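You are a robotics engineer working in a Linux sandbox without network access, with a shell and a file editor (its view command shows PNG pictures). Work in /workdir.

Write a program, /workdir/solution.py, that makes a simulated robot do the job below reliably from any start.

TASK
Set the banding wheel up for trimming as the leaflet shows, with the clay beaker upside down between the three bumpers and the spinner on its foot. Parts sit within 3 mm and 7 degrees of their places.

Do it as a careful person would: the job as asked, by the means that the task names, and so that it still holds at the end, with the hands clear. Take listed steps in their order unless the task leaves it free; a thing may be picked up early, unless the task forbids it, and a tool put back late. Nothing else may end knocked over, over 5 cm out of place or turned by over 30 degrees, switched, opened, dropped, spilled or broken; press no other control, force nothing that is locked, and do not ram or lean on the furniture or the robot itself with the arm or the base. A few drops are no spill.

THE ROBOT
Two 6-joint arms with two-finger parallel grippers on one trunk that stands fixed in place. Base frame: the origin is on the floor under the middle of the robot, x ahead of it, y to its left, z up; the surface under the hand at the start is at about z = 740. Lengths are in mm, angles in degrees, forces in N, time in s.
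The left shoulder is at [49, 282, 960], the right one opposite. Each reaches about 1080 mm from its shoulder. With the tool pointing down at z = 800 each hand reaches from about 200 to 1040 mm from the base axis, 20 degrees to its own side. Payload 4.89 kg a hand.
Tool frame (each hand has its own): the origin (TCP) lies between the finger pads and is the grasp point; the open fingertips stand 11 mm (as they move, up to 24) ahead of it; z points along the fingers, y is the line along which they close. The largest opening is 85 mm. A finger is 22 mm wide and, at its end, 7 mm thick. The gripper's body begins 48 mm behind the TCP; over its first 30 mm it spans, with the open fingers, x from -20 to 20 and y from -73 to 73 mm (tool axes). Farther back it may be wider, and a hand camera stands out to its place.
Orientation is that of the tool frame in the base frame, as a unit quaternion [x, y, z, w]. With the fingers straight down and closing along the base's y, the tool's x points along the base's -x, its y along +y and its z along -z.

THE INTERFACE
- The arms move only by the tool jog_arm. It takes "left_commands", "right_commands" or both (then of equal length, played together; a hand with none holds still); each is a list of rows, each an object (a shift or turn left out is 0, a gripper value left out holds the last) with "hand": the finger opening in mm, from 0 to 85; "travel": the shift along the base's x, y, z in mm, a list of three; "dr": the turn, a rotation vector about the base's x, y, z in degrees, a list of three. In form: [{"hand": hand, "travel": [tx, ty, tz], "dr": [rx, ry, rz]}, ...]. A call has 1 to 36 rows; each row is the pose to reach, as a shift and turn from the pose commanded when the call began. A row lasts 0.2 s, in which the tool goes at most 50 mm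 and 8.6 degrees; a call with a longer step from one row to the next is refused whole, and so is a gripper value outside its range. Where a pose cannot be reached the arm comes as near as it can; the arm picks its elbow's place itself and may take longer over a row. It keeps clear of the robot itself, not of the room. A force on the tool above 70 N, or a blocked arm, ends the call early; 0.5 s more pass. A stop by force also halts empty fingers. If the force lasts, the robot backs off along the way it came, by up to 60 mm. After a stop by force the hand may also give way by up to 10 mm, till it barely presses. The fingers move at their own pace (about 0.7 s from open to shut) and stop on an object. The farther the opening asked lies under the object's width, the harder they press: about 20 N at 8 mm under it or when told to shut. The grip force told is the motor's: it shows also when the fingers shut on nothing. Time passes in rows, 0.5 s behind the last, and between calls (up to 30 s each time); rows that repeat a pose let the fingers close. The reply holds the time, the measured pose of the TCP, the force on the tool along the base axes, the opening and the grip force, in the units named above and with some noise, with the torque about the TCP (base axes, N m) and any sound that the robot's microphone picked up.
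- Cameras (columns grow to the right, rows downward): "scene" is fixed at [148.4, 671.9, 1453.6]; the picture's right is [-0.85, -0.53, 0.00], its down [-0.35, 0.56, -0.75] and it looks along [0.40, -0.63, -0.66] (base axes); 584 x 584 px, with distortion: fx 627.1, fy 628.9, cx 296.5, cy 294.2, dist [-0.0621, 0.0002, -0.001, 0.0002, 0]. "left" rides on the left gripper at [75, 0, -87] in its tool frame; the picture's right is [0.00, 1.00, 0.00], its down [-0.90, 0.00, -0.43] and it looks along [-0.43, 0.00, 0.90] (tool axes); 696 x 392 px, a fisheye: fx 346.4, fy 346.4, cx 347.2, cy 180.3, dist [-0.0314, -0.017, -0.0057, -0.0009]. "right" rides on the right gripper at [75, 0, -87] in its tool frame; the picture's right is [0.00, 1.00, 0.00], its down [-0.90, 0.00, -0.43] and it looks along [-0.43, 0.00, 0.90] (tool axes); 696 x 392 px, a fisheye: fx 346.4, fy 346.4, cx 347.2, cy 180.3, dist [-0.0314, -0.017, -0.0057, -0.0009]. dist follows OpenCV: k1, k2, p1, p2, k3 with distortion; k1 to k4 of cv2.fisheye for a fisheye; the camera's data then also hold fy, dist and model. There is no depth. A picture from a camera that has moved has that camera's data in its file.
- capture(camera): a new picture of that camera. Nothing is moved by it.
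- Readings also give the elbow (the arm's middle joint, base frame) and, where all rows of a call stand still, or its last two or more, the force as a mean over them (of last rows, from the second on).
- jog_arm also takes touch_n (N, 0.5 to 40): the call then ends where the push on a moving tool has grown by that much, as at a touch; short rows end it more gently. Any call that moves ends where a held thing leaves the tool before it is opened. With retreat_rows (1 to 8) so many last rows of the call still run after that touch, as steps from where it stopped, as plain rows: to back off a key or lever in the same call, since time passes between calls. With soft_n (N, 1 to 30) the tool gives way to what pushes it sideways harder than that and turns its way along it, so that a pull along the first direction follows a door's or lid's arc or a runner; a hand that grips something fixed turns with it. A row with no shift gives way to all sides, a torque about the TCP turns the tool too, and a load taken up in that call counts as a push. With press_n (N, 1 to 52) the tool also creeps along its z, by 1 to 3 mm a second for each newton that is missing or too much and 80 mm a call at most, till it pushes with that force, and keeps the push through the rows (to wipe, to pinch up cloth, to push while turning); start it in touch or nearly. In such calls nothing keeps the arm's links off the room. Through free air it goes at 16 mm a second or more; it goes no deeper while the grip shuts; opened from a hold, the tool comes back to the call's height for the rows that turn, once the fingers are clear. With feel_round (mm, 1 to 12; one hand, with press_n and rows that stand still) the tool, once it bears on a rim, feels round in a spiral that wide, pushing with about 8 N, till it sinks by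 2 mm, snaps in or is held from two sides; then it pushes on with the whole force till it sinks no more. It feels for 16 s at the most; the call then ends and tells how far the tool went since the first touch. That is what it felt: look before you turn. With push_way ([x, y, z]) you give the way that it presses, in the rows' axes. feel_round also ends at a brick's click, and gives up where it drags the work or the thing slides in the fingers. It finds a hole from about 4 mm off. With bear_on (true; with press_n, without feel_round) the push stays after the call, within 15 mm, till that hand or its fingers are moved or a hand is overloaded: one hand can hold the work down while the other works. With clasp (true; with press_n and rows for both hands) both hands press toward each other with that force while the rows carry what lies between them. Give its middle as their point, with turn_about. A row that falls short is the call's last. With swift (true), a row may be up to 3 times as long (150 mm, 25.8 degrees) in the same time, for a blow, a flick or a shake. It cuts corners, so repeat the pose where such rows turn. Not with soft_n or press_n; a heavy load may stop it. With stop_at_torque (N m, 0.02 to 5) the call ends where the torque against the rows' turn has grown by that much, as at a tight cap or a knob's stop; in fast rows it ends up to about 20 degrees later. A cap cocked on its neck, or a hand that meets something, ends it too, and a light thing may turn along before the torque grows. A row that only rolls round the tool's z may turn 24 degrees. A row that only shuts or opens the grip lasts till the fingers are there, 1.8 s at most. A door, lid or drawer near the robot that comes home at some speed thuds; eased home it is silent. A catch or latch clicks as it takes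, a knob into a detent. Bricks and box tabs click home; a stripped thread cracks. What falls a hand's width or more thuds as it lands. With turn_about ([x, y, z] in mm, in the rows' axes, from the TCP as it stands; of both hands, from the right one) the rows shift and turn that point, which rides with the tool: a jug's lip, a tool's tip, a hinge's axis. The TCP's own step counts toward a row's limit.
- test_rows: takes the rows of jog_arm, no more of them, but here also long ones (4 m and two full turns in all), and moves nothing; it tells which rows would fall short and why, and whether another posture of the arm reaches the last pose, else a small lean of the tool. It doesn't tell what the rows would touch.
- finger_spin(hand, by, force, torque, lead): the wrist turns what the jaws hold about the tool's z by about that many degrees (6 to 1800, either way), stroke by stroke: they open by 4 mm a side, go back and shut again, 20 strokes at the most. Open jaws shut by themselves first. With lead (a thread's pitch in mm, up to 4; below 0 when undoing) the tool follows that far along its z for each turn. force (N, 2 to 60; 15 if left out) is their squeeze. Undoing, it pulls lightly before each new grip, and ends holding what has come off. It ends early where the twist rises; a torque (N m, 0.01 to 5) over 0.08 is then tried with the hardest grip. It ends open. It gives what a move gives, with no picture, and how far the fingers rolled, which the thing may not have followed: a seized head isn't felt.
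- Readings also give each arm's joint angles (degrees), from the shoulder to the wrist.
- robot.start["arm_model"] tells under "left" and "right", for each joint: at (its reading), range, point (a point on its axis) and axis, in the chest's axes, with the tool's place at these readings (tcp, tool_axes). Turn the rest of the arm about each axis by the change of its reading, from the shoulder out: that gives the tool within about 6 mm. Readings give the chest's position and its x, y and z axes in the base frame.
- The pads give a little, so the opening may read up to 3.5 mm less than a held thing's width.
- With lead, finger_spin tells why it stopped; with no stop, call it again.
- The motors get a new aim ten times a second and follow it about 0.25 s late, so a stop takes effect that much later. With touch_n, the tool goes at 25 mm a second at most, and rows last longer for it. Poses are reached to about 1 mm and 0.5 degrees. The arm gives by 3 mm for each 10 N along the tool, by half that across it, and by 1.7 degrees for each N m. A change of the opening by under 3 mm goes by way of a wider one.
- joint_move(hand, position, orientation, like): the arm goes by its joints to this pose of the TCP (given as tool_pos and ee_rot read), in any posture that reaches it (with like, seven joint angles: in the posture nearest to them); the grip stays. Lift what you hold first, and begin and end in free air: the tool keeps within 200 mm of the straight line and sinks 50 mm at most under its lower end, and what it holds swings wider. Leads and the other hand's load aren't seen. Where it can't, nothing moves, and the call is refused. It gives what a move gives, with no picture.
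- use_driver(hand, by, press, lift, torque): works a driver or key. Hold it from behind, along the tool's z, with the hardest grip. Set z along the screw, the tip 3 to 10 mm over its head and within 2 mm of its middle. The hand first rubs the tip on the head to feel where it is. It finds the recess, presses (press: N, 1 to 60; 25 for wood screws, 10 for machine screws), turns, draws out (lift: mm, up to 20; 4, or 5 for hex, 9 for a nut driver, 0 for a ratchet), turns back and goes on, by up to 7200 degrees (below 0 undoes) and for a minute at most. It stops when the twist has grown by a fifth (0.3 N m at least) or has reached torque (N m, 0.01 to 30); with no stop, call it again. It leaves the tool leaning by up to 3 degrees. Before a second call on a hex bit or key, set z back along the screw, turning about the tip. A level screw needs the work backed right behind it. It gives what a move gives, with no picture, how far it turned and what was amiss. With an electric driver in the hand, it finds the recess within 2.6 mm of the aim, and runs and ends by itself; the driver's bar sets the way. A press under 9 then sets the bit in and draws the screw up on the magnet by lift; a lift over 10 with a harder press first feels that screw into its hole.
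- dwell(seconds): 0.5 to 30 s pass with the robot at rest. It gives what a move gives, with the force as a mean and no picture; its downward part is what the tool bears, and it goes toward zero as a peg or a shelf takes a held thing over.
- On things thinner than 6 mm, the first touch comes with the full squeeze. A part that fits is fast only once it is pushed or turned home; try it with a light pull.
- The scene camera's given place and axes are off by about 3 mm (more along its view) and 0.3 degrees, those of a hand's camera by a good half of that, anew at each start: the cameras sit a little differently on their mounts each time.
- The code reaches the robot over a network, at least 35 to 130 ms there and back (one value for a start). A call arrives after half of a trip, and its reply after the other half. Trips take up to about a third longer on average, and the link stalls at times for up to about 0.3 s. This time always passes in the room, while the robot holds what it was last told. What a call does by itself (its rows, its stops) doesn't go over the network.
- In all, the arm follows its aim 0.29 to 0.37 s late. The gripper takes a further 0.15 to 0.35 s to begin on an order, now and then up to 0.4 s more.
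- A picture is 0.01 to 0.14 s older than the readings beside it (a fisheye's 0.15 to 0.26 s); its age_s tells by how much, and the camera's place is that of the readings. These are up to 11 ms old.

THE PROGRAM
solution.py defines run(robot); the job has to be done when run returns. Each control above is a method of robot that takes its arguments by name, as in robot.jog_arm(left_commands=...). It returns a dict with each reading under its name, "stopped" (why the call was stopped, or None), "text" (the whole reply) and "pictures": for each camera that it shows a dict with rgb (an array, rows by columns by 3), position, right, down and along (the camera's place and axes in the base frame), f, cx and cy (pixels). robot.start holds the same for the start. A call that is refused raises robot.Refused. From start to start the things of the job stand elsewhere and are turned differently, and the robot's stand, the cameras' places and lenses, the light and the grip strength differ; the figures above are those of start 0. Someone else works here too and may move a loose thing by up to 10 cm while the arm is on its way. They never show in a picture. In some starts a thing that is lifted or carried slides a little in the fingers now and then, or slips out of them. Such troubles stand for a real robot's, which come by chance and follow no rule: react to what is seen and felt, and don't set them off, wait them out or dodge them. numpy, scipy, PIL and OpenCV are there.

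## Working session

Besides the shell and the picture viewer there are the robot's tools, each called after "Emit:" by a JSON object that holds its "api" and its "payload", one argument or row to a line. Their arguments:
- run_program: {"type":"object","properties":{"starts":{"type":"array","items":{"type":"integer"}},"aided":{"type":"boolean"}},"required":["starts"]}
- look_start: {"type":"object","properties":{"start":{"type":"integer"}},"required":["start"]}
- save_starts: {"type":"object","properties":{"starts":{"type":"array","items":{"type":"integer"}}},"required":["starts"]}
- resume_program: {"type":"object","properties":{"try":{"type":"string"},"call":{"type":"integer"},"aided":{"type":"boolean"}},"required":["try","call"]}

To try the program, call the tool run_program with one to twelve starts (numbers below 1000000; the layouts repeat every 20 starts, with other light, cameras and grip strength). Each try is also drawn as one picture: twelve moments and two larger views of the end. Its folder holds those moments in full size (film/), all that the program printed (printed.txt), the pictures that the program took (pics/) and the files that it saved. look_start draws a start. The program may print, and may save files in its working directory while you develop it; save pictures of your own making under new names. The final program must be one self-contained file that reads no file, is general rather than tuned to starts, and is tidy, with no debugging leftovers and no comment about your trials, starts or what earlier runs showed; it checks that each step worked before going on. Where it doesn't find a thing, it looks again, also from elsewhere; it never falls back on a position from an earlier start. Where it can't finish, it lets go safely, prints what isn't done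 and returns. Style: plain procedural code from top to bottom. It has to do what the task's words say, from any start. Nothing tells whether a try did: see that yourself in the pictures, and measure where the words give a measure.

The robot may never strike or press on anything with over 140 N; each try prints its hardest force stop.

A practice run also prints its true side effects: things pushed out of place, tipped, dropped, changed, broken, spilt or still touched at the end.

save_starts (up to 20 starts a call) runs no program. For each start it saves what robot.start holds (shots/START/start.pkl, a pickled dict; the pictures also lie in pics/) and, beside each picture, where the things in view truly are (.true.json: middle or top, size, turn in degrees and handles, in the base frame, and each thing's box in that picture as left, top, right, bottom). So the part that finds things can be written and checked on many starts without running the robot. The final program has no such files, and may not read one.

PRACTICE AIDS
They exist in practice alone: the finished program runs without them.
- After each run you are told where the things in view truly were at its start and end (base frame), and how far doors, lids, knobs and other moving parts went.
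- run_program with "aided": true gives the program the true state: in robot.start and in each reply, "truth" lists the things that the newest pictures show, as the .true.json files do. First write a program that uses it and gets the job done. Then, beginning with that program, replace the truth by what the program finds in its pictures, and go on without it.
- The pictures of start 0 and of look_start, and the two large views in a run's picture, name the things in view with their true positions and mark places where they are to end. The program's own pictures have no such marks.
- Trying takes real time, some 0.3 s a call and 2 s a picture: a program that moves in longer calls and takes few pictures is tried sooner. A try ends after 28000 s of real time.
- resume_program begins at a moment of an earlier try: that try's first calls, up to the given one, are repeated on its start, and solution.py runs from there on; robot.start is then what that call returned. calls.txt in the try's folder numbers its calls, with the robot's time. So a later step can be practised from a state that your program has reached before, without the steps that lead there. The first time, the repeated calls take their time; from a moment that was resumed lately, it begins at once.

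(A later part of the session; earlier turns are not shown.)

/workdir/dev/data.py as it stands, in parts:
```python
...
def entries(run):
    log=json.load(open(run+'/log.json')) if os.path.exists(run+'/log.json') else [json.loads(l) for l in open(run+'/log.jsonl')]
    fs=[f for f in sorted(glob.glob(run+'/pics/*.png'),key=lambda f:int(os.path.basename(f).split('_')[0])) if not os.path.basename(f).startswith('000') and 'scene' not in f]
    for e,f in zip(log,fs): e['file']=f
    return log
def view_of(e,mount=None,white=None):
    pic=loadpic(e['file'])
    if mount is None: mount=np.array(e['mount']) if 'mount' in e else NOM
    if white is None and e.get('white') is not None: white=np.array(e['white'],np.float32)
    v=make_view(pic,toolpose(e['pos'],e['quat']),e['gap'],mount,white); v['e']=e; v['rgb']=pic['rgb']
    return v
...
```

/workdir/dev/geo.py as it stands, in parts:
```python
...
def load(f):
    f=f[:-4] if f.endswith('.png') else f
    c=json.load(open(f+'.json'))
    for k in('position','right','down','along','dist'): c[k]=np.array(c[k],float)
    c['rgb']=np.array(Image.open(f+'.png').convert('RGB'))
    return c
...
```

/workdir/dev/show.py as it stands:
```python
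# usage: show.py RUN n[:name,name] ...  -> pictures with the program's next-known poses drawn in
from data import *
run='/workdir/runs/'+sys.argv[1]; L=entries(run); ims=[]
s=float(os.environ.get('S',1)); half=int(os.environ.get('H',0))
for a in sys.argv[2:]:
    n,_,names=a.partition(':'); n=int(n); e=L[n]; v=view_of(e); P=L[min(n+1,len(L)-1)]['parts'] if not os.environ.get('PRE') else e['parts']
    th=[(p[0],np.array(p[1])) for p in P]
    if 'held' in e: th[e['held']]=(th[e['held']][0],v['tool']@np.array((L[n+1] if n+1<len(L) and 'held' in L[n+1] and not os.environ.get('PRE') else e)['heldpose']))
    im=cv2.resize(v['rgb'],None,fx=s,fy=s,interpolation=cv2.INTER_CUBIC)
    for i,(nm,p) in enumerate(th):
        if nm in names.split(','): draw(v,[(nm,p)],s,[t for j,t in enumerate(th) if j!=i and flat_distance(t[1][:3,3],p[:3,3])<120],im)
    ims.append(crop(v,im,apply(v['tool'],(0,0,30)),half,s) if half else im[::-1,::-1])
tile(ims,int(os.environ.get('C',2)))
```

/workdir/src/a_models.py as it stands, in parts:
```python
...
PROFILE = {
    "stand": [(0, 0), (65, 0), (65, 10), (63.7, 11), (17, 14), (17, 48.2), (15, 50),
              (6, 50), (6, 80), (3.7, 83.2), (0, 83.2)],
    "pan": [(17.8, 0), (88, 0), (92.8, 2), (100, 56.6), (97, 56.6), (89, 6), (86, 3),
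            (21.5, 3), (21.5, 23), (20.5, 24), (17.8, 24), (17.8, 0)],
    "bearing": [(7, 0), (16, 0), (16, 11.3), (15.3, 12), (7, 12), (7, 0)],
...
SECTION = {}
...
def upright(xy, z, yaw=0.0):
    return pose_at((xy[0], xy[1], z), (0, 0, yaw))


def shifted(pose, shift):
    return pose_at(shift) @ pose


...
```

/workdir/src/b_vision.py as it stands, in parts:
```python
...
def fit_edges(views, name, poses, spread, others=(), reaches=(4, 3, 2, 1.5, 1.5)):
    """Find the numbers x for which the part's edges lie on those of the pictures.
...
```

Emit:
{"api": "run_program", "payload": {
  "starts": [2,3,5,7],
  "aided": true
}}

```text
start 2: the program ran to its end; ended at 642 s after 386 calls; force stops 0; side effects: none; picture: runs/017_start2/film.png
truly, at the start (base frame, mm): wheel stand middle [420.0, 11.0, 781.0], turned -90.0 degrees; splash pan middle [527.0, 218.0, 768.0], turned -88.0 degrees; thrust bearing middle [711.0, -215.0, 746.0], turned 60.0 degrees; banding wheel head middle [433.0, -174.0, 756.0], turned -18.0 degrees; wheel bat middle [559.0, -413.0, 763.0], turned -107.0 degrees; bat pin middle [635.0, 32.0, 752.0], turned 25.0 degrees; centring post middle [770.0, -295.0, 761.0], turned -118.0 degrees; rubber bumper middle [679.0, 72.0, 748.0], turned -20.0 degrees; bat pin middle [589.0, -56.0, 746.0], turned -159.0 degrees; centring post middle [667.0, 144.0, 761.0], turned 165.0 degrees; rubber bumper middle [751.0, 253.0, 748.0], turned -94.0 degrees; bat pin middle [619.0, -178.0, 758.0], turned -73.0 degrees; centring post middle [770.0, -134.0, 761.0], turned -1.0 degrees; rubber bumper middle [761.0, 428.0, 748.0], turned -84.0 degrees; clay beaker middle [475.0, 405.0, 773.0], turned -99.0 degrees; trimming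 spinner middle [667.0, 333.0, 747.0], turned -93.0 degrees
truly, at the end (base frame, mm): splash pan middle [420.0, 11.0, 788.0], turned -103.0 degrees; banding wheel head middle [420.0, 11.0, 818.0], turned 15.0 degrees; wheel bat middle [421.0, 11.0, 839.0], turned -105.0 degrees; bat pin middle [482.0, -6.0, 837.0], turned 24.0 degrees; centring post middle [380.0, 22.0, 856.0], turned -73.0 degrees; rubber bumper middle [452.0, 41.0, 866.0], turned -35.0 degrees; bat pin middle [376.0, -34.0, 837.0], turned -114.0 degrees; centring post middle [452.0, 41.0, 856.0], turned 150.0 degrees; rubber bumper middle [432.0, -31.0, 866.0], turned -140.0 degrees; bat pin middle [405.0, 72.0, 837.0], turned -43.0 degrees; centring post middle [432.0, -31.0, 856.0], turned -16.0 degrees; rubber bumper middle [380.0, 23.0, 866.0], turned -145.0 degrees; clay beaker middle [421.0, 10.0, 877.0], turned -129.0 degrees; trimming spinner middle [421.0, 10.0, 913.0], turned -124.0 degrees; bat rest middle [559.0, -413.0, 749.0], turned -107.0 degrees
Setback: the pan is not where it was
The wheel is set up.

start 3: the program ran to its end; ended at 641 s after 384 calls; force stops 0; side effects: none; picture: runs/017_start3/film.png
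truly, at the start (base frame, mm): wheel stand middle [572.0, -35.0, 781.0], turned -107.0 degrees; splash pan middle [586.0, 173.0, 768.0], turned -89.0 degrees; thrust bearing middle [807.0, -310.0, 761.0], turned -180.0 degrees; banding wheel head middle [544.0, -235.0, 756.0], turned 71.0 degrees; wheel bat middle [614.0, -463.0, 763.0], turned -82.0 degrees; bat pin middle [726.0, -99.0, 752.0], turned -8.0 degrees; centring post middle [866.0, -361.0, 761.0], turned 149.0 degrees; rubber bumper middle [754.0, 40.0, 748.0], turned 33.0 degrees; bat pin middle [770.0, -228.0, 758.0], turned -91.0 degrees; centring post middle [799.0, -44.0, 761.0], turned -158.0 degrees; rubber bumper middle [833.0, 213.0, 748.0], turned -113.0 degrees; bat pin middle [769.0, -263.0, 758.0], turned -91.0 degrees; centring post middle [835.0, -142.0, 761.0], turned -172.0 degrees; rubber bumper middle [840.0, 289.0, 748.0], turned -110.0 degrees; clay beaker middle [538.0, 381.0, 773.0], turned -102.0 degrees; trimming spinner middle [641.0, 346.0, 747.0], turned -143.0 degrees
truly, at the end (base frame, mm): splash pan middle [571.0, -35.0, 788.0], turned -105.0 degrees; banding wheel head middle [572.0, -35.0, 818.0], turned 120.0 degrees; wheel bat middle [572.0, -36.0, 839.0], turned 0.0 degrees; bat pin middle [573.0, 27.0, 837.0], turned -17.0 degrees; centring post middle [571.0, -79.0, 856.0], turned 163.0 degrees; rubber bumper middle [534.0, -14.0, 866.0], turned -13.0 degrees; bat pin middle [627.0, -67.0, 837.0], turned -150.0 degrees; centring post middle [534.0, -14.0, 856.0], turned -121.0 degrees; rubber bumper middle [608.0, -15.0, 866.0], turned -135.0 degrees; bat pin middle [518.0, -67.0, 837.0], turned -62.0 degrees; centring post middle [609.0, -15.0, 856.0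], turned -142.0 degrees; rubber bumper middle [571.0, -79.0, 866.0], turned -139.0 degrees; clay beaker middle [572.0, -35.0, 877.0], turned -147.0 degrees; trimming spinner middle [571.0, -35.0, 913.0], turned -174.0 degrees; bat rest middle [614.0, -461.0, 749.0], turned -81.0 degrees
Setback: the bat slipped out of the fingers
The wheel is set up.

start 5: the program ran to its end; ended at 1260 s after 1080 calls; force stops 0; side effects: bw spinner is still touched; picture: runs/017_start5/film.png
truly, at the start (base frame, mm): wheel stand middle [750.0, 0.0, 781.0], turned 87.0 degrees; splash pan middle [389.0, 160.0, 768.0], turned -164.0 degrees; thrust bearing middle [674.0, -193.0, 746.0], turned 175.0 degrees; banding wheel head middle [468.0, -236.0, 756.0], turned 101.0 degrees; wheel bat middle [529.0, -467.0, 763.0], turned -85.0 degrees; bat pin middle [745.0, -157.0, 758.0], turned -90.0 degrees; centring post middle [537.0, -64.0, 761.0], turned 60.0 degrees; rubber bumper middle [701.0, 126.0, 748.0], turned -117.0 degrees; bat pin middle [746.0, -192.0, 758.0], turned -90.0 degrees; centring post middle [796.0, -363.0, 747.0], turned 173.0 degrees; rubber bumper middle [688.0, 291.0, 748.0], turned 113.0 degrees; bat pin middle [746.0, -227.0, 758.0], turned -90.0 degrees; centring post middle [634.0, 73.0, 761.0], turned 155.0 degrees; rubber bumper middle [741.0, 328.0, 748.0], turned -89.0 degrees; clay beaker middle [537.0, 366.0, 773.0], turned -80.0 degrees; trimming spinner middle [620.0, 342.0, 747.0], turned -58.0 degrees
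truly, at the end (base frame, mm): wheel stand middle [750.0, 0.0, 781.0], turned 87.0 degrees; splash pan middle [750.0, 0.0, 788.0], turned -164.0 degrees; banding wheel head middle [751.0, 0.0, 818.0], turned 105.0 degrees; wheel bat middle [751.0, 0.0, 839.0], turned -15.0 degrees; bat pin middle [795.0, -45.0, 837.0], turned -149.0 degrees; centring post middle [739.0, -42.0, 856.0], turned 45.0 degrees; rubber bumper middle [793.0, 11.0, 866.0], turned -58.0 degrees; bat pin middle [767.0, 61.0, 837.0], turned -135.0 degrees; centring post middle [720.0, 31.0, 856.0], turned -149.0 degrees; rubber bumper middle [739.0, -42.0, 866.0], turned 82.0 degrees; bat pin middle [690.0, -16.0, 837.0], turned -59.0 degrees; rubber bumper middle [720.0, 31.0, 866.0], turned -104.0 degrees; clay beaker middle [752.0, 1.0, 877.0], turned -141.0 degrees; trimming spinner middle [732.0, 12.0, 1031.0], turned -25.0 degrees; leaflet middle [952.0, 23.0, 873.0], turned -93.0 degrees; bat rest middle [529.0, -467.0, 749.0], turned -85.0 degrees
there is no free spot for the spinner
Setback: there is no free spot for the spinner
Setback: there is no free spot for the spinner
Setback: there is no free spot for the spinner
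Setback: there is no free spot for the spinner
Setback: there is no free spot for the spinner
Setback: there is no free spot for the spinner
Setback: there is no free spot for the spinner
Setback: there is no free spot for the spinner
Setback: there is no free spot for the spinner
Setback: there is no free spot for the spinner
Setback: there is no free spot for the spinner
Setback: there is no free spot for the spinner
Setback: there is no free spot for the spinner
Setback: there is no free spot for the spinner
Setback: there is no free spot for the spinner
Setback: there is no free spot for the spinner
Setback: there is no free spot for the spinner
Setback: there is no free spot for the spinner
Setback: there is no free spot for the spinner
Setback: there is no free spot for the spinner
Setback: there is no free spot for the spinner
Setback: there is no free spot for the spinner
Setback: there is no free spot for the spinner
Setback: there is no free spot for the spinner
Setback: there is no free spot for the spinner
Setback: there is no free spot for the spinner
Setback: there is no free spot for the spinner
Setback: there is no free spot for the spinner
Setback: there is no free spot for the spinner
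Setback: there is no free spot for the spinner
Setback: there is no free spot for the spinner
Setback: there is no free spot for the spinner
Setback: there is no free spot for the spinner
Setback: there is no free spot for the spinner
Setback: there is no free spot for the spinner
Setback: there is no free spot for the spinner
Setback: there is no free spot for the spinner
Setback: there is no free spot for the spinner
Setback: there is no free spot for the spinner
Setback: there is no free spot for the spinner
Setback: there is no free spot for the spinner
Setback: there is no free spot for the spinner
Setback: there is no free spot for the spinner
Setback: there is no free spot for the spinner
Setback: there is no free spot for the spinner
Setback: there is no free spot for the spinner
Setback: there is no free spot for the spinner
Setback: there is no free spot for the spinner
Setback: there is no free spot for the spinner
Setback: there is no free spot for the spinner
Setback: there is no free spot for the spinner
Setback: there is no free spot for the spinner
Not done: spinner

start 7: the program ran to its end; ended at 2363 s after 1217 calls; force stops 0; side effects: none; picture: runs/017_start7/film.png
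truly, at the start (base frame, mm): wheel stand middle [594.0, -52.0, 781.0], turned -4.0 degrees; splash pan middle [605.0, 171.0, 768.0], turned 99.0 degrees; thrust bearing middle [805.0, -157.0, 756.0], turned 145.0 degrees; banding wheel head middle [583.0, -253.0, 756.0], turned 0.0 degrees; wheel bat middle [571.0, -478.0, 763.0], turned -88.0 degrees; bat pin middle [740.0, -180.0, 758.0], turned -90.0 degrees; centring post middle [792.0, -78.0, 761.0], turned -24.0 degrees; rubber bumper middle [762.0, 135.0, 748.0], turned 3.0 degrees; bat pin middle [709.0, -43.0, 752.0], turned -14.0 degrees; centring post middle [784.0, 31.0, 761.0], turned 95.0 degrees; rubber bumper middle [819.0, 347.0, 748.0], turned -63.0 degrees; bat pin middle [740.0, -250.0, 758.0], turned -90.0 degrees; centring post middle [847.0, -297.0, 761.0], turned 58.0 degrees; rubber bumper middle [730.0, 384.0, 748.0], turned -117.0 degrees; clay beaker middle [542.0, 348.0, 773.0], turned -79.0 degrees; trimming spinner middle [657.0, 337.0, 747.0], turned -179.0 degrees
truly, at the end (base frame, mm): wheel stand middle [594.0, -52.0, 781.0], turned -4.0 degrees; splash pan middle [605.0, 171.0, 768.0], turned 99.0 degrees; thrust bearing middle [805.0, -157.0, 756.0], turned 145.0 degrees; banding wheel head middle [583.0, -253.0, 756.0], turned 0.0 degrees; wheel bat middle [571.0, -478.0, 763.0], turned -88.0 degrees; bat pin middle [740.0, -180.0, 758.0], turned -90.0 degrees; centring post middle [792.0, -78.0, 761.0], turned -24.0 degrees; rubber bumper middle [762.0, 135.0, 748.0], turned 3.0 degrees; bat pin middle [709.0, -43.0, 752.0], turned -14.0 degrees; centring post middle [784.0, 31.0, 761.0], turned 95.0 degrees; rubber bumper middle [819.0, 347.0, 748.0], turned -63.0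 degrees; centring post middle [847.0, -297.0, 761.0], turned 58.0 degrees; rubber bumper middle [730.0, 384.0, 748.0], turned -117.0 degrees; clay beaker middle [542.0, 348.0, 773.0], turned -79.0 degrees; trimming spinner middle [657.0, 337.0, 747.0], turned -179.0 degrees; bat rest middle [571.0, -478.0, 749.0], turned -88.0 degrees
Setback: the bearing is not to be found
Setback: the bearing is not to be found
Setback: the bearing is not to be found
Setback: the bearing is not to be found
Setback: the bearing is not to be found
Setback: the bearing is not to be found
Setback: the bearing is not to be found
Setback: the bearing is not to be found
Setback: the bearing is not to be found
Setback: the bearing is not to be found
Setback: the bearing is not to be found
Not done: pan, bearing, head, pin, pin, pin, bat, post, post, post, bumper, bumper, bumper, beaker, spinner
```

```bash
cd /workdir; grep -n -E "=====|!!" runs/017_start5/trace.txt | head -40 | cut -c1-150; grep -n -A32 "======== spinner" runs/017_start5/trace.txt | head -60 | cut -c1-190; tail -8 runs/017_start5/calls.txt | cut -c1-400
```

```text
38:  78.1  relocate ======== post cpu 25
70: 129.5  fit_part ======== pan cpu 28
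96: 169.2  fit_part ======== bearing cpu 31
130: 214.1  fit_part ======== head cpu 34
154: 243.5  fit_part ======== pin cpu 36
179: 271.8  fit_part ======== pin cpu 38
205: 305.8  fit_part ======== pin cpu 40
238: 346.4  fit_part ======== bat cpu 43
260: 382.8  fit_part ======== post cpu 44
284: 415.9  fit_part ======== post cpu 46
308: 453.0  fit_part ======== post cpu 48
330: 484.3  fit_part ======== bumper cpu 49
352: 518.1  fit_part ======== bumper cpu 51
373: 548.3  fit_part ======== bumper cpu 52
395: 584.2  fit_part ======== beaker cpu 54
416: 616.6  fit_part ======== spinner cpu 55
431: 643.0     !! move RuntimeError('the left hand did not get where it was sent: None')
455: 681.2  fit_part ======== spinner cpu 59
493: 731.6    !! insert RuntimeError('the spinner does not go into its seat')
512: 760.9  fit_part ======== spinner cpu 62
527: 784.1     !! move RuntimeError('the left hand did not get where it was sent: None')
546: 813.7  fit_part ======== spinner cpu 65
561: 837.3     !! move RuntimeError('the left hand did not get where it was sent: None')
568: 838.7    !! set_down RuntimeError('there is no free spot for the spinner')
575: 842.2    !! set_down RuntimeError('there is no free spot for the spinner')
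582: 845.5    !! set_down RuntimeError('there is no free spot for the spinner')
589: 848.8    !! set_down RuntimeError('there is no free spot for the spinner')
596: 852.1    !! set_down RuntimeError('there is no free spot for the spinner')
603: 855.7    !! set_down RuntimeError('there is no free spot for the spinner')
610: 859.5    !! set_down RuntimeError('there is no free spot for the spinner')
617: 862.7    !! set_down RuntimeError('there is no free spot for the spinner')
624: 866.0    !! set_down RuntimeError('there is no free spot for the spinner')
631: 869.2    !! set_down RuntimeError('there is no free spot for the spinner')
638: 872.8    !! set_down RuntimeError('there is no free spot for the spinner')
645: 876.2    !! set_down RuntimeError('there is no free spot for the spinner')
652: 879.7    !! set_down RuntimeError('there is no free spot for the spinner')
659: 883.3    !! set_down RuntimeError('there is no free spot for the spinner')
666: 886.5    !! set_down RuntimeError('there is no free spot for the spinner')
673: 890.0    !! set_down RuntimeError('there is no free spot for the spinner')
680: 893.3    !! set_down RuntimeError('there is no free spot for the spinner')
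416: 616.6  fit_part ======== spinner cpu 55
417- 616.6   pick spinner@[619.0, 341.9, 747.0] t0 s0.85 ERR[-1.0, -0.1, 0.0] T0
418- 616.6    rated_grasps: spinner tip=False [(0.2, 'l', 0), (0.3, 'l', 2)]
419- 616.6    travel left [619.0, 342.0, 793.0] roll -6 lean 0
420- 628.4     move: touch=10 -> False at [618.6, 341.4, 793.1] foot  F[0.7, 0.4, 1.0] gap 48.4 
421- 628.4    confirm: #98 True spinner@[620.1, 342.1, 747.0] t0 s0.80 ERR[0.1, 0.1, 0.0] T0
422- 630.7    move: touch=6 -> False at [620.7, 340.9, 769.0] foot  F[0.1, 0.5, 0.2] gap 48.4 
423- 630.7    confirm: #99 True spinner@[620.4, 342.0, 747.0] t0 s0.75 ERR[0.4, 0.0, 0.0] T0
424- 632.3    align: [0.07, -0.76, 0.22] aim [620.37, 342.02, 749.12]
425- 635.9    track: #100 spinner@[620.4, 342.9, 770.3] t0 s0.61 ERR[0.4, -0.1, -0.7] T0 in hand [0.18, 0.03, 29.07] axis [-0.3, -0.3] gap 30.3
426- 635.9   pick:  spinner@[620.4, 342.9, 770.3] t0 s0.61 ERR[0.4, -0.1, -0.7] T0
427- 635.9   insert 
428- 635.9    travel left [751.0, 1.0, 955.0] roll 7 lean 0
429- 641.0    track: #101 spinner@[748.9, 0.9, 933.2] t27 s0.51 ERR[-1.1, -0.1, -0.8] T0 in hand [-1.49, 0.1, 28.5] axis [25.3, -0.5] gap 30.3
430- 641.0    confirm: #101 True beaker@[750.9, 0.4, 877.0] t0 s0.83 ERR[-0.1, 0.4, 0.0] T0
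431- 643.0     !! move RuntimeError('the left hand did not get where it was sent: None')
432- 643.0  recover 
433- 644.3   set_down 
434- 644.3    travel left [711.0, 180.0, 791.0] roll 8 lean 26
435- 655.1     move: touch=10 -> False at [711.8, 179.4, 792.1] foot [700.54, 179.38, 765.88] F[0.4, -0.1, -0.5] gap 30.3 
436- 655.1    track: #102 spinner@[700.6, 179.3, 772.9] t0 s0.80 ERR[-1.4, 0.3, -0.1] T26 in hand [-1.54, 0.05, 28.45] axis [25.2, -0.5] gap 30.3
437- 658.5    move: touch=2.5 -> True at [711.0, 179.8, 771.9] foot [699.96, 179.49, 745.63] F[-0.5, -0.4, 0.8] gap 30.3 stopped in row 6 (left hand): the force on the tool changed 
438- 658.5    let_go 
439- 663.0    confirm: #103 False spinner@[700.0, 180.0, 747.0] t0 s0.80 ERR[-1.0, 1.0, 0.0] T0
440- 663.0    inspect spinner@[700.0, 180.0, 747.0] t0 s0.80 ERR[-1.0, 1.0, 0.0] T0
441- 663.0     travel left [704.0, 174.0, 866.0] roll -45 lean 0
442- 667.3     travel left [706.0, 184.0, 866.0] roll 45 lean 0
443- 671.2     spot: #105 True spinner@[700.9, 179.2, 747.0] t0 s0.64 ERR[-0.1, 0.2, 0.0] T0
444- 671.2    inspect: True spinner@[700.9, 179.2, 747.0] t0 s0.64 ERR[-0.1, 0.2, 0.0] T0
445- 671.2  review 
446- 671.2   travel left [751.0, -3.0, 963.0] roll -45 lean 0
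447- 677.2   travel left [752.0, 1.0, 963.0] roll 45 lean 0
448- 681.2   confirm: #107 True pan@[749.4, 0.1, 788.3] t0 s0.79 ERR[-0.6, 0.1, 0.3] T0
--
455: 681.2  fit_part ======== spinner cpu 59
456- 681.2   pick spinner@[700.9, 179.2, 747.0] t0 s0.64 ERR[-0.1, 0.2, 0.0] T0
457- 681.2    rated_grasps: spinner tip=False [(0.2, 'l', 46), (0.3, 'l', 0)]
458- 681.2    travel left [701.0, 179.0, 793.0] roll -6 lean 0
459- 692.9     move: touch=10 -> False at [701.3, 178.1, 792.5] foot  F[0.4, -0.3, 0.1] gap 48.3 
460- 692.9    confirm: #108 True spinner@[701.6, 179.3, 747.0] t0 s0.79 ERR[0.6, 0.3, 0.0] T0
461- 695.2    move: touch=6 -> False at [701.4, 179.0, 769.5] foot  F[-1.0, -0.7, -0.3] gap 48.3 
462- 695.2    confirm: #109 True spinner@[701.6, 179.3, 747.0] t0 s0.72 ERR[0.6, 0.3, 0.0] T0
463- 695.2    align: [0.23, 0.21, -0.38] aim [701.56, 179.26, 749.12]
464- 698.9    track: #110 spinner@[699.6, 179.1, 770.7] t28 s0.40 ERR[-1.4, 0.1, 0.7] T0 in hand [-2.0, -0.1, 28.33] axis [27.0, 0.1] gap 30.7
465- 698.9   pick:  spinner@[699.6, 179.1, 770.7] t28 s0.40 ERR[-1.4, 0.1, 0.7] T0
466- 698.9   insert 
467- 698.9    travel left [761.0, 6.0, 952.0] roll 45 lean 28
468- 703.3    track: #111 spinner@[751.4, 1.0, 934.3] t0 s0.74 ERR[-0.6, -1.0, 0.3] T28 in hand [-2.01, -0.01, 28.33] axis [26.9, 0.1] gap 30.7
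469- 703.3    confirm: #111 True beaker@[750.9, 0.4, 877.0] t0 s0.96 ERR[-0.1, 0.4, 0.0] T0
470- 705.2    move: touch=8 -> False at [761.0, 6.0, 939.7] foot [751.0, 0.22, 913.75] F[0.4, -0.3, -0.1] gap 30.7 
471- 705.2    align: [-0.13, 0.2, -0.75] aim [750.87, 0.42, 913.0]
472- 706.5    move: touch=4 -> True at [761.1, 6.0, 938.8] foot [751.17, 0.18, 912.83] F[0.4, -0.8, 0.9] gap 30.7 stopped in row 3 (left hand): the force on the tool changed 
473- 708.1    track: #112 spinner@[750.6, 0.3, 932.8] t0 s0.78 ERR[-1.4, -0.7, 1.8] T28 in hand [-1.78, -0.01, 28.32] axis [27.0, 0.1] gap 30.7
474- 708.1    confirm: #112 True beaker@[750.7, 0.5, 877.0] t0 s0.96 ERR[-0.3, 0.5, 0.0] T0
475- 710.2    move: touch=8 -> False at [760.8, 6.0, 939.4] foot [750.63, 0.13, 913.57] F[-0.5, -0.1, -0.1] gap 30.7 
476- 710.2    align: [0.08, 0.4, -0.57] aim [750.71, 0.53, 913.0]
477- 711.5    move: touch=4 -> True at [760.8, 6.1, 938.9] foot [750.63, 0.23, 913.07] F[0.7, -0.3, -0.5] gap 30.7 stopped in row 3 (left hand): the force on the tool changed 
478- 713.0    track: #113 spinner@[750.6, 0.5, 932.8] t0 s0.80 ERR[-0.4, -0.5, 0.8] T27 in hand [-1.93, -0.1, 28.32] axis [26.9, 0.1] gap 30.7
479- 713.0    confirm: #113 True beaker@[751.0, 0.5, 877.0] t0 s0.95 ERR[-0.0, 0.5, 0.0] T0
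480- 715.0    move: touch=8 -> False at [760.3, 5.1, 938.8] foot [750.29, -0.78, 912.9] F[-0.1, 0.3, -0.2] gap 30.7 
1073 1256.0 s test_rows
1074 1256.4 s test_rows
1075 1256.9 s test_rows
1076 1258.4 s jog_arm
1077 1259.0 s test_rows
1078 1259.4 s test_rows
1079 1259.9 s test_rows
1080 1260.4 s test_rows
```

View /workdir/runs/017_start5/film.png

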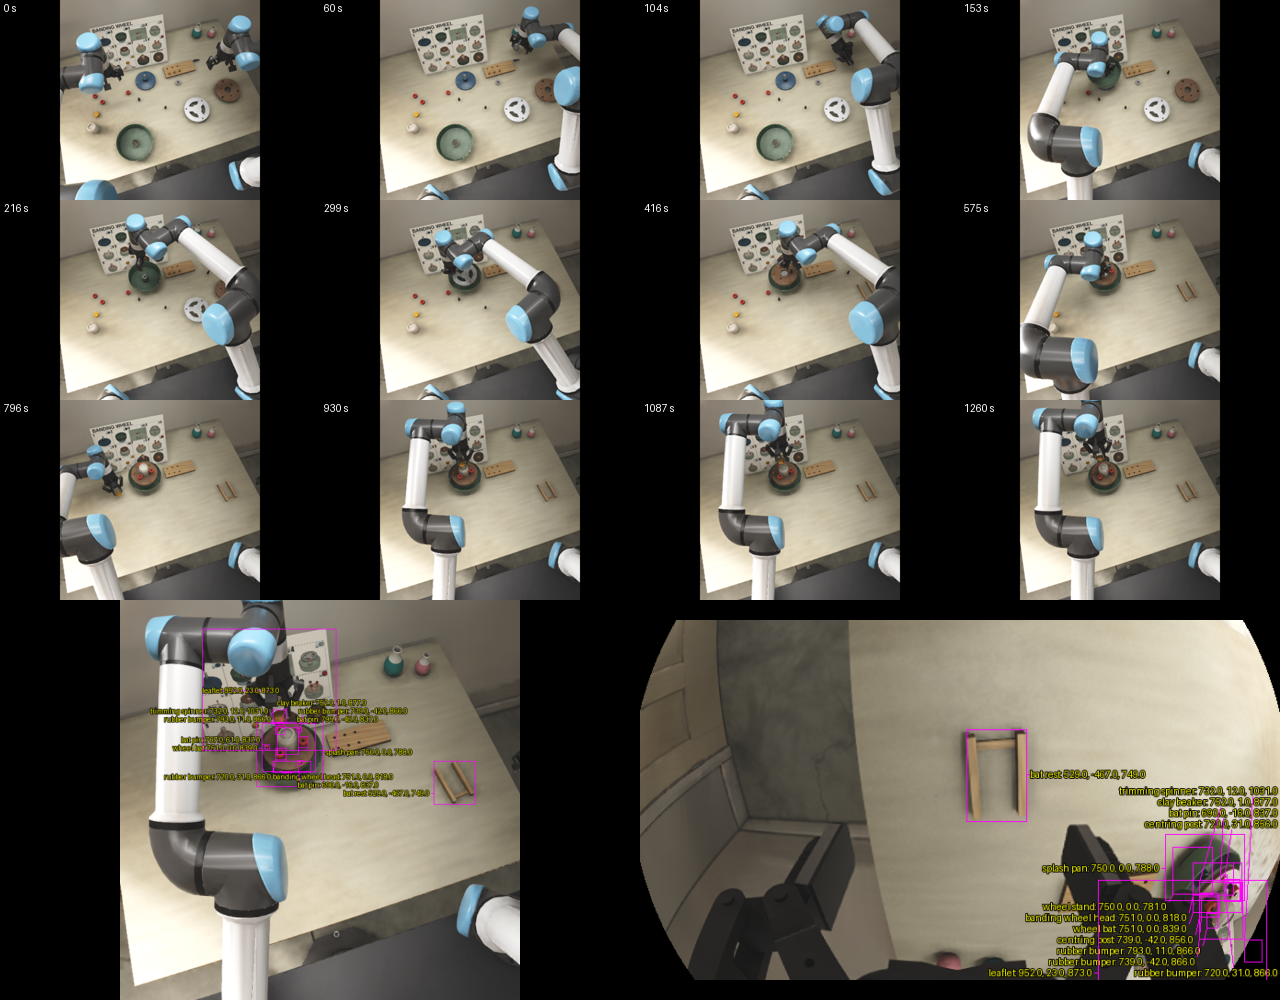

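```bash
cd /workdir/dev && PRE=1 S=3 H=60 C=3 python3 show.py 017_start5 98:spinner 99:spinner 100:spinner 101:spinner 110:spinner 111 && sed -n 561,575p ../runs/017_start5/trace.txt | cut -c1-200; sed -n 760,800p ../runs/017_start5/calls.txt | head -5
```

```text
 837.3     !! move RuntimeError('the left hand did not get where it was sent: None')
 837.3  recover 
 838.7   set_down 
 838.7    in_reach: NO
 838.7    in_reach: NO
 838.7    in_reach: NO
 838.7    in_reach: NO
 838.7    !! set_down RuntimeError('there is no free spot for the spinner')
 838.7  recover 
 842.2   set_down 
 842.2    in_reach: NO
 842.2    in_reach: NO
 842.2    in_reach: NO
 842.2    in_reach: NO
 842.2    !! set_down RuntimeError('there is no free spot for the spinner')
760 1041.5 s test_rows
761 1042.8 s jog_arm
762 1043.3 s test_rows
763 1043.8 s test_rows
764 1044.2 s test_rows
```

View /tmp/a.png

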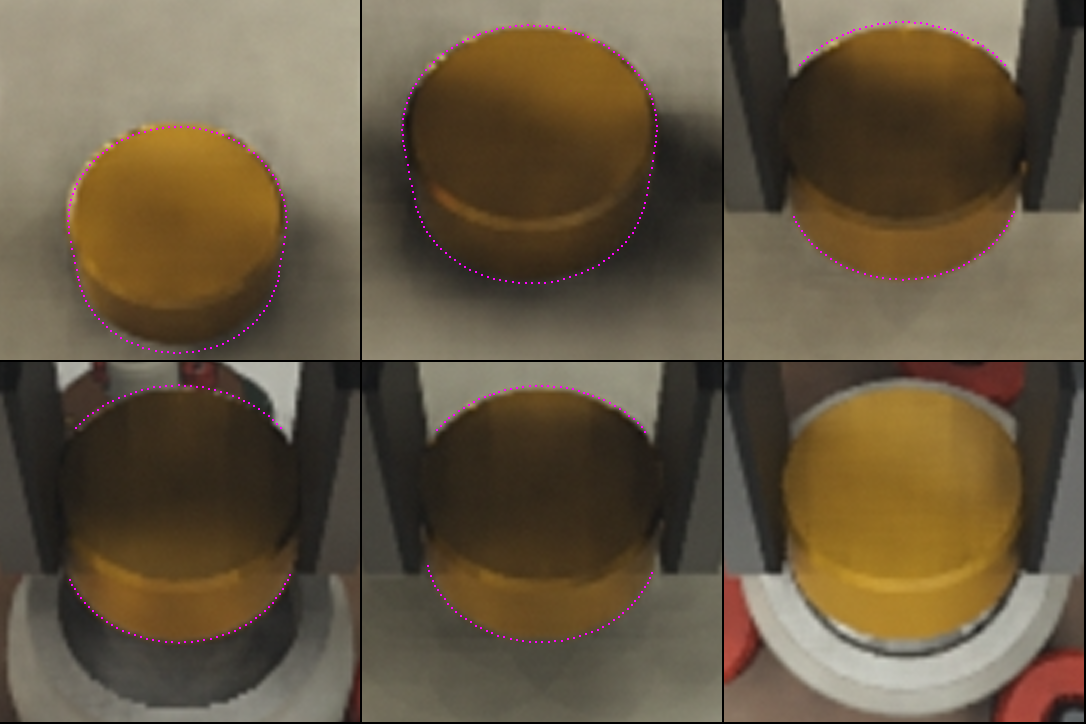

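```bash
cd /workdir && awk '$2>=638 && $2<=645' runs/017_start5/calls.txt; awk '$2>=834 && $2<=841' runs/017_start5/calls.txt
cat > solution.py <<'EOF'
import numpy as np
def run(robot):
    s=robot.start
    print({k:v for k,v in s.items() if k.startswith('left') or k in('text','stopped')})
    for tr,dr in (([0,0,70],[0,0,0]),([0,100,0],[0,0,0]),([0,0,0],[0,25,0]),([0,0,0],[0,-25,0])):
        print(tr,dr,robot.test_rows(left_commands=[{'travel':tr,'dr':dr}])['text'][:500])
EOF
```

```text
353 641.0 s jog_arm
354 641.1 s capture
355 643.0 s jog_arm
356 644.3 s jog_arm
357 644.9 s test_rows
463 835.3 s jog_arm
464 835.5 s capture
465 837.3 s jog_arm
466 838.7 s jog_arm
467 839.2 s test_rows
468 839.8 s test_rows
469 840.3 s test_rows
470 840.9 s test_rows
```

Emit:
{"api": "resume_program", "payload": {
  "try": "017_start5",
  "call": 465
}}

```text
start 5: the program ran to its end; ended at 838 s after 4 calls; force stops 0; side effects: bw spinner is still touched; picture: runs/018_start5/film.png
truly, at the start (base frame, mm): wheel stand middle [750.0, 0.0, 781.0], turned 87.0 degrees; splash pan middle [389.0, 160.0, 768.0], turned -164.0 degrees; thrust bearing middle [674.0, -193.0, 746.0], turned 175.0 degrees; banding wheel head middle [468.0, -236.0, 756.0], turned 101.0 degrees; wheel bat middle [529.0, -467.0, 763.0], turned -85.0 degrees; bat pin middle [745.0, -157.0, 758.0], turned -90.0 degrees; centring post middle [537.0, -64.0, 761.0], turned 60.0 degrees; rubber bumper middle [701.0, 126.0, 748.0], turned -117.0 degrees; bat pin middle [746.0, -192.0, 758.0], turned -90.0 degrees; centring post middle [796.0, -363.0, 747.0], turned 173.0 degrees; rubber bumper middle [688.0, 291.0, 748.0], turned 113.0 degrees; bat pin middle [746.0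, -227.0, 758.0], turned -90.0 degrees; centring post middle [634.0, 73.0, 761.0], turned 155.0 degrees; rubber bumper middle [741.0, 328.0, 748.0], turned -89.0 degrees; clay beaker middle [537.0, 366.0, 773.0], turned -80.0 degrees; trimming spinner middle [620.0, 342.0, 747.0], turned -58.0 degrees
truly, at the end (base frame, mm): wheel stand middle [750.0, 0.0, 781.0], turned 87.0 degrees; splash pan middle [750.0, 0.0, 788.0], turned -164.0 degrees; thrust bearing middle [750.0, 1.0, 796.0], turned 178.0 degrees; banding wheel head middle [751.0, 0.0, 818.0], turned 105.0 degrees; wheel bat middle [751.0, 0.0, 839.0], turned -15.0 degrees; bat pin middle [795.0, -45.0, 837.0], turned -149.0 degrees; centring post middle [739.0, -42.0, 856.0], turned 45.0 degrees; rubber bumper middle [793.0, 11.0, 866.0], turned -58.0 degrees; bat pin middle [767.0, 61.0, 837.0], turned -135.0 degrees; centring post middle [720.0, 31.0, 856.0], turned -149.0 degrees; rubber bumper middle [739.0, -42.0, 866.0], turned 82.0 degrees; bat pin middle [690.0, -16.0, 837.0], turned -59.0 degrees; centring post middle [792.0, 11.0, 856.0], turned -159.0 degrees; rubber bumper middle [720.0, 31.0, 866.0], turned -104.0 degrees; clay beaker middle [752.0, 1.0, 877.0], turned -141.0 degrees; trimming spinner middle [750.0, 3.0, 922.0], turned -23.0 degrees
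{'stopped': None, 'text': "clock: 837.3\nleft_tool_pos: [756.9, 0.6, 942.9]\nleft_ee_rot: [0.135, 0.979, 0.021, -0.154]\nleft_contact_force: [-0.5, 0.7, -1.0]\nleft_moment: [0.0, -0.02, -0.03]\nleft_finger_gap: 30.7\nleft_finger_force: 22.5\nleft_joint angles: [21.0, 71.8, 0.0, 1.7, 55.7, 88.3, 5.1]\nleft_elbow: [432.7, 267.8, 1092.8]\nleft hand out of reach, approached as far as the arm can: row 4 (row 4: joint 3 at its end (1 is at the shoulder); short by 8.0 mm and 10.0 degrees)\nright_tool_pos: [429.1, -519.5, 1048.7]\nright_ee_rot: [-0.001, 1.0, 0.0, 0.001]\nright_contact_force: [-0.2, -0.2, 0.1]\nright_moment: [0.0, 0.01, 0.01]\nright_finger_gap: 85.3\nright_finger_force: 0.1\nright_joint angles: [-35.6, -17.4, 0.0, 118.4, 101.1, 90.0, -35.7]\nright_elbow: [-39.8, -340.0, 1367.9]\nleft joints allow a turn about the tool's z of: [180.0, -170.0]\nchest position: [-0.0, 0.0, 960.0]\nchest axes: [[1.0, 0.0, 0.0001], [0.0, 1.0, 0.0], [-0.0001, 0.0, 1.0]]", 'left_tool_pos': [756.9, 0.6, 942.9], 'left_ee_rot': [0.135, 0.979, 0.021, -0.154], 'left_contact_force': [-0.5, 0.7, -1.0], 'left_moment': [0.0, -0.02, -0.03], 'left_finger_gap': 30.7, 'left_finger_force': 22.5, 'left_joint angles': [21.0, 71.8, 0.0, 1.7, 55.7, 88.3, 5.1], 'left_elbow': [432.7, 267.8, 1092.8], 'left hand out of reach, approached as far as the arm can': 'row 4 (row 4: joint 3 at its end (1 is at the shoulder); short by 8.0 mm and 10.0 degrees)', "left joints allow a turn about the tool's z of": [180.0, -170.0]}
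[0, 0, 70] [0, 0, 0] left hand would fall short: row 1 (row 1: joint 3 at its end (1 is at the shoulder); short by 59.0 mm and 0.0 degrees; no clear posture reaches the last pose from here; it does with the tool turned by [-8.0, -29.0, 0.0] degrees about the base axes)
[0, 100, 0] [0, 0, 0] every row is in reach
[0, 0, 0] [0, 25, 0] left hand would fall short: row 1 (row 1: joint 3 at its end (1 is at the shoulder); short by 1.0 mm and 25.0 degrees; no clear posture reaches the last pose from here)
[0, 0, 0] [0, -25, 0] every row is in reach
```

```bash
cd /workdir/dev && cat > t.py <<'EOF'
from data import *
import itertools
# refit the spinner outline on close pictures with the truth's height
R=[]
for run in ('017_start2','017_start3','017_start5','016_start0','016_start4'):
    L=entries('/workdir/runs/'+run)
    for n,e in enumerate(L):
        t=[t for t in e['truth'] or [] if t['name']=='trimming spinner']
        if t and e['tag']!='survey' and t[0]['tilt']<2 and np.linalg.norm(np.array(t[0]['centre'])-e['pos'])<130 and 'held' not in e and t[0]['centre'][2]<750:
            R.append((view_of(e),t[0]))
print(len(R),R[0][1])
for r,c,cz in ((15.5,0.8,1),(15.5,1.5,1.5),(15.2,0.8,1),(15.2,1.5,1.5),(15,0.8,1),(15,1.5,1.5),(15,0.4,0.4),(14.8,0.8,1)):
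    PROFILE['spinner']=[(0,0),(r,0),(r,14-cz),(r-c,14),(0,14)]; SECTION.pop('spinner',0)
    s=[]
    for v,t in R:
        p=upright(t['centre'],740)
        x,sh=fit_edges([v],'spinner',lambda x,view:(shifted(p,(*x,0)),view['camera']),(3,3),reaches=(4,3,2,1.5,1.5)); s.append(sh)
    print(r,c,np.round(s,2),np.mean(s))
EOF
python3 t.py
```

```text
34 {'name': 'trimming spinner', 'centre': [667.0, 333.0, 747.0], 'size': [31.0, 31.0, 14.0], 'yaw': -93.0, 'tilt': 0, 'foot_top_z': [740.0, 754.0]}
15.5 0.8 [0.9  0.78 0.82 0.79 0.82 0.89 0.73 0.91 0.92 0.   0.9  0.76 0.8  0.76 0.34 0.66 0.81 0.8  0.81 0.58 0.79 0.84 0.68 0.87 0.83 0.89 0.87 0.92 0.83 0.77 0.72 0.9  0.89 0.85] 0.7773006234098884
15.5 1.5 [0.9  0.84 0.85 0.87 0.9  0.92 0.76 0.93 0.94 0.   0.9  0.74 0.85 0.8  0.56 0.72 0.84 0.81 0.88 0.59 0.86 0.87 0.73 0.91 0.91 0.88 0.87 0.91 0.81 0.79 0.76 0.9  0.91 0.89] 0.8117589459699743
15.2 0.8 [0.89 0.83 0.73 0.8  0.9  0.85 0.68 0.75 0.71 0.   0.89 0.75 0.72 0.62 0.61 0.82 0.89 0.88 0.75 0.64 0.78 0.75 0.66 0.86 0.76 0.66 0.66 0.85 0.73 0.8  0.73 0.88 0.71 0.71] 0.7424378237303566
15.2 1.5 [0.78 0.73 0.7  0.68 0.92 0.73 0.54 0.68 0.55 0.   0.9  0.72 0.71 0.68 0.63 0.77 0.93 0.68 0.68 0.65 0.73 0.64 0.65 0.72 0.68 0.53 0.57 0.77 0.63 0.69 0.59 0.88 0.68 0.67] 0.6797658310217016
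15 0.8 [0.8  0.77 0.64 0.7  0.92 0.61 0.56 0.65 0.6  0.   0.85 0.73 0.56 0.65 0.67 0.83 0.78 0.57 0.57 0.74 0.56 0.63 0.68 0.72 0.65 0.53 0.57 0.71 0.58 0.66 0.58 0.87 0.65 0.7 ] 0.6555543541908264
15 1.5 [0.61 0.66 0.65 0.57 0.92 0.52 0.49 0.55 0.53 0.   0.75 0.67 0.63 0.51 0.7  0.79 0.65 0.55 0.47 0.77 0.58 0.53 0.75 0.6  0.53 0.5  0.49 0.56 0.53 0.6  0.52 0.78 0.61 0.58] 0.5935936763006098
15 0.4 [0.9  0.82 0.77 0.69 0.9  0.78 0.66 0.77 0.72 0.   0.92 0.72 0.77 0.61 0.62 0.81 0.83 0.76 0.75 0.69 0.68 0.7  0.71 0.79 0.68 0.62 0.7  0.78 0.7  0.78 0.7  0.87 0.75 0.67] 0.72385855457362
14.8 0.8 [0.59 0.65 0.56 0.51 0.9  0.48 0.46 0.49 0.54 0.   0.77 0.69 0.62 0.43 0.89 0.79 0.54 0.58 0.44 0.83 0.45 0.51 0.79 0.6  0.57 0.43 0.46 0.57 0.52 0.54 0.52 0.74 0.53 0.6 ] 0.5757433561717763
```

```bash
cd /workdir && python3 - <<'EOF'
import pickle,numpy as np
for n in (0,5):
    s=pickle.load(open(f'shots/{n}/start.pkl','rb'))
    print(n,s['left_tool_pos'],s['left_joint angles'],s['chest position'])
    for h in ('left','right'):
        m=s['arm_model'][h]
        print(h,{k:v for k,v in m.items() if not isinstance(v,list) or not isinstance(v[0],dict)})
        for k,v in m.items():
            if isinstance(v,list) and isinstance(v[0],dict):
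                for j in v: print('   ',j)
EOF
```

```text
0 [652.7, 236.4, 1038.6] [4.8, 16.9, 0.0, 85.8, 102.7, 90.0, 4.8] [0.1, 0.1, 960.0]
left {'at': [4.76, 16.88, 0.0, 85.82, 102.7, 90.0, 4.78], 'range': [[-170.0, 170.0], [-95.0, 112.0], [0.0, 0.0], [2.0, 164.0], [-66.0, 273.0], [-170.0, 170.0], [-175.0, 175.0]], 'point': [[60.0, 420.0, 0.0], [48.5, 282.5, 0.0], [48.5, 282.5, 0.0], [182.4, 402.8, 406.7], [563.5, 371.0, 320.5], [552.9, 244.5, 320.5], [652.6, 236.1, 220.5]], 'axis': [[0.0, 0.0, -1.0], [0.0831, 0.9965, 0.0], [0.0, 0.0, 0.0], [0.0831, 0.9965, 0.0], [-0.0831, -0.9965, 0.0], [0.9965, -0.0831, 0.0], [0.0001, 0.0001, 1.0]], 'slides': [False, False, False, False, False, False, False], 'tcp': [652.6, 236.1, 78.5], 'tool_axes': [[-1.0, -0.0004, 0.0001], [-0.0004, 1.0, -0.0001], [-0.0001, -0.0001, -1.0]]}
right {'at': [-16.74, 14.72, 0.0, 90.5, 105.25, 89.97, -16.71], 'range': [[-170.0, 170.0], [-95.0, 112.0], [0.0, 0.0], [2.0, 164.0], [-66.0, 273.0], [-170.0, 170.0], [-175.0, 175.0]], 'point': [[60.0, -420.0, 0.0], [99.7, -287.8, 0.0], [99.7, -287.8, 0.0], [165.4, -444.4, 411.0], [527.7, -553.3, 308.2], [564.2, -431.7, 308.2], [660.1, -460.5, 208.2]], 'axis': [[0.0, 0.0, 1.0], [0.288, 0.9576, 0.0], [0.0, 0.0, 0.0], [0.288, 0.9576, 0.0], [-0.288, -0.9576, 0.0], [-0.9576, 0.288, -0.0005], [0.0006, 0.0003, -1.0]], 'slides': [False, False, False, False, False, False, False], 'tcp': [660.2, -460.4, 66.2], 'tool_axes': [[-1.0, 0.0005, -0.0006], [0.0005, 1.0, 0.0003], [0.0006, 0.0003, -1.0]]}
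5 [653.8, 180.3, 1028.7] [9.9, 19.9, 0.0, 83.2, 103.1, 90.0, 9.9] [0.1, 0.0, 960.0]
left {'at': [9.92, 19.88, 0.0, 83.22, 103.12, 89.99, 9.95], 'range': [[-170.0, 170.0], [-95.0, 112.0], [0.0, 0.0], [2.0, 164.0], [-66.0, 273.0], [-170.0, 170.0], [-175.0, 175.0]], 'point': [[60.0, 420.0, 0.0], [36.2, 284.1, 0.0], [36.2, 284.1, 0.0], [201.2, 388.2, 399.7], [577.2, 322.4, 310.8], [555.4, 197.3, 310.8], [653.9, 180.0, 210.8]], 'axis': [[0.0, 0.0, -1.0], [0.1723, 0.985, 0.0], [0.0, 0.0, 0.0], [0.1723, 0.985, 0.0], [-0.1723, -0.985, 0.0], [0.985, -0.1723, 0.0002], [-0.0001, 0.0003, 1.0]], 'slides': [False, False, False, False, False, False, False], 'tcp': [653.9, 180.0, 68.7], 'tool_axes': [[-1.0, -0.0004, -0.0001], [-0.0004, 1.0, -0.0003], [0.0001, -0.0003, -1.0]]}
right {'at': [-7.76, 6.98, 0.0, 103.28, 110.26, 90.01, -7.78], 'range': [[-170.0, 170.0], [-95.0, 112.0], [0.0, 0.0], [2.0, 164.0], [-66.0, 273.0], [-170.0, 170.0], [-175.0, 175.0]], 'point': [[60.0, -420.0, 0.0], [78.6, -283.3, 0.0], [78.6, -283.3, 0.0], [112.1, -420.0, 421.9], [476.5, -469.7, 286.1], [493.6, -343.8, 286.1], [592.7, -357.3, 186.1]], 'axis': [[0.0, 0.0, 1.0], [0.135, 0.9908, 0.0], [0.0, 0.0, 0.0], [0.135, 0.9908, 0.0], [-0.135, -0.9908, 0.0], [-0.9909, 0.135, -0.0001], [0.0, -0.0002, -1.0]], 'slides': [False, False, False, False, False, False, False], 'tcp': [592.7, -357.4, 44.1], 'tool_axes': [[-1.0, -0.0004, 0.0], [-0.0004, 1.0, -0.0002], [0.0, -0.0002, -1.0]]}
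```

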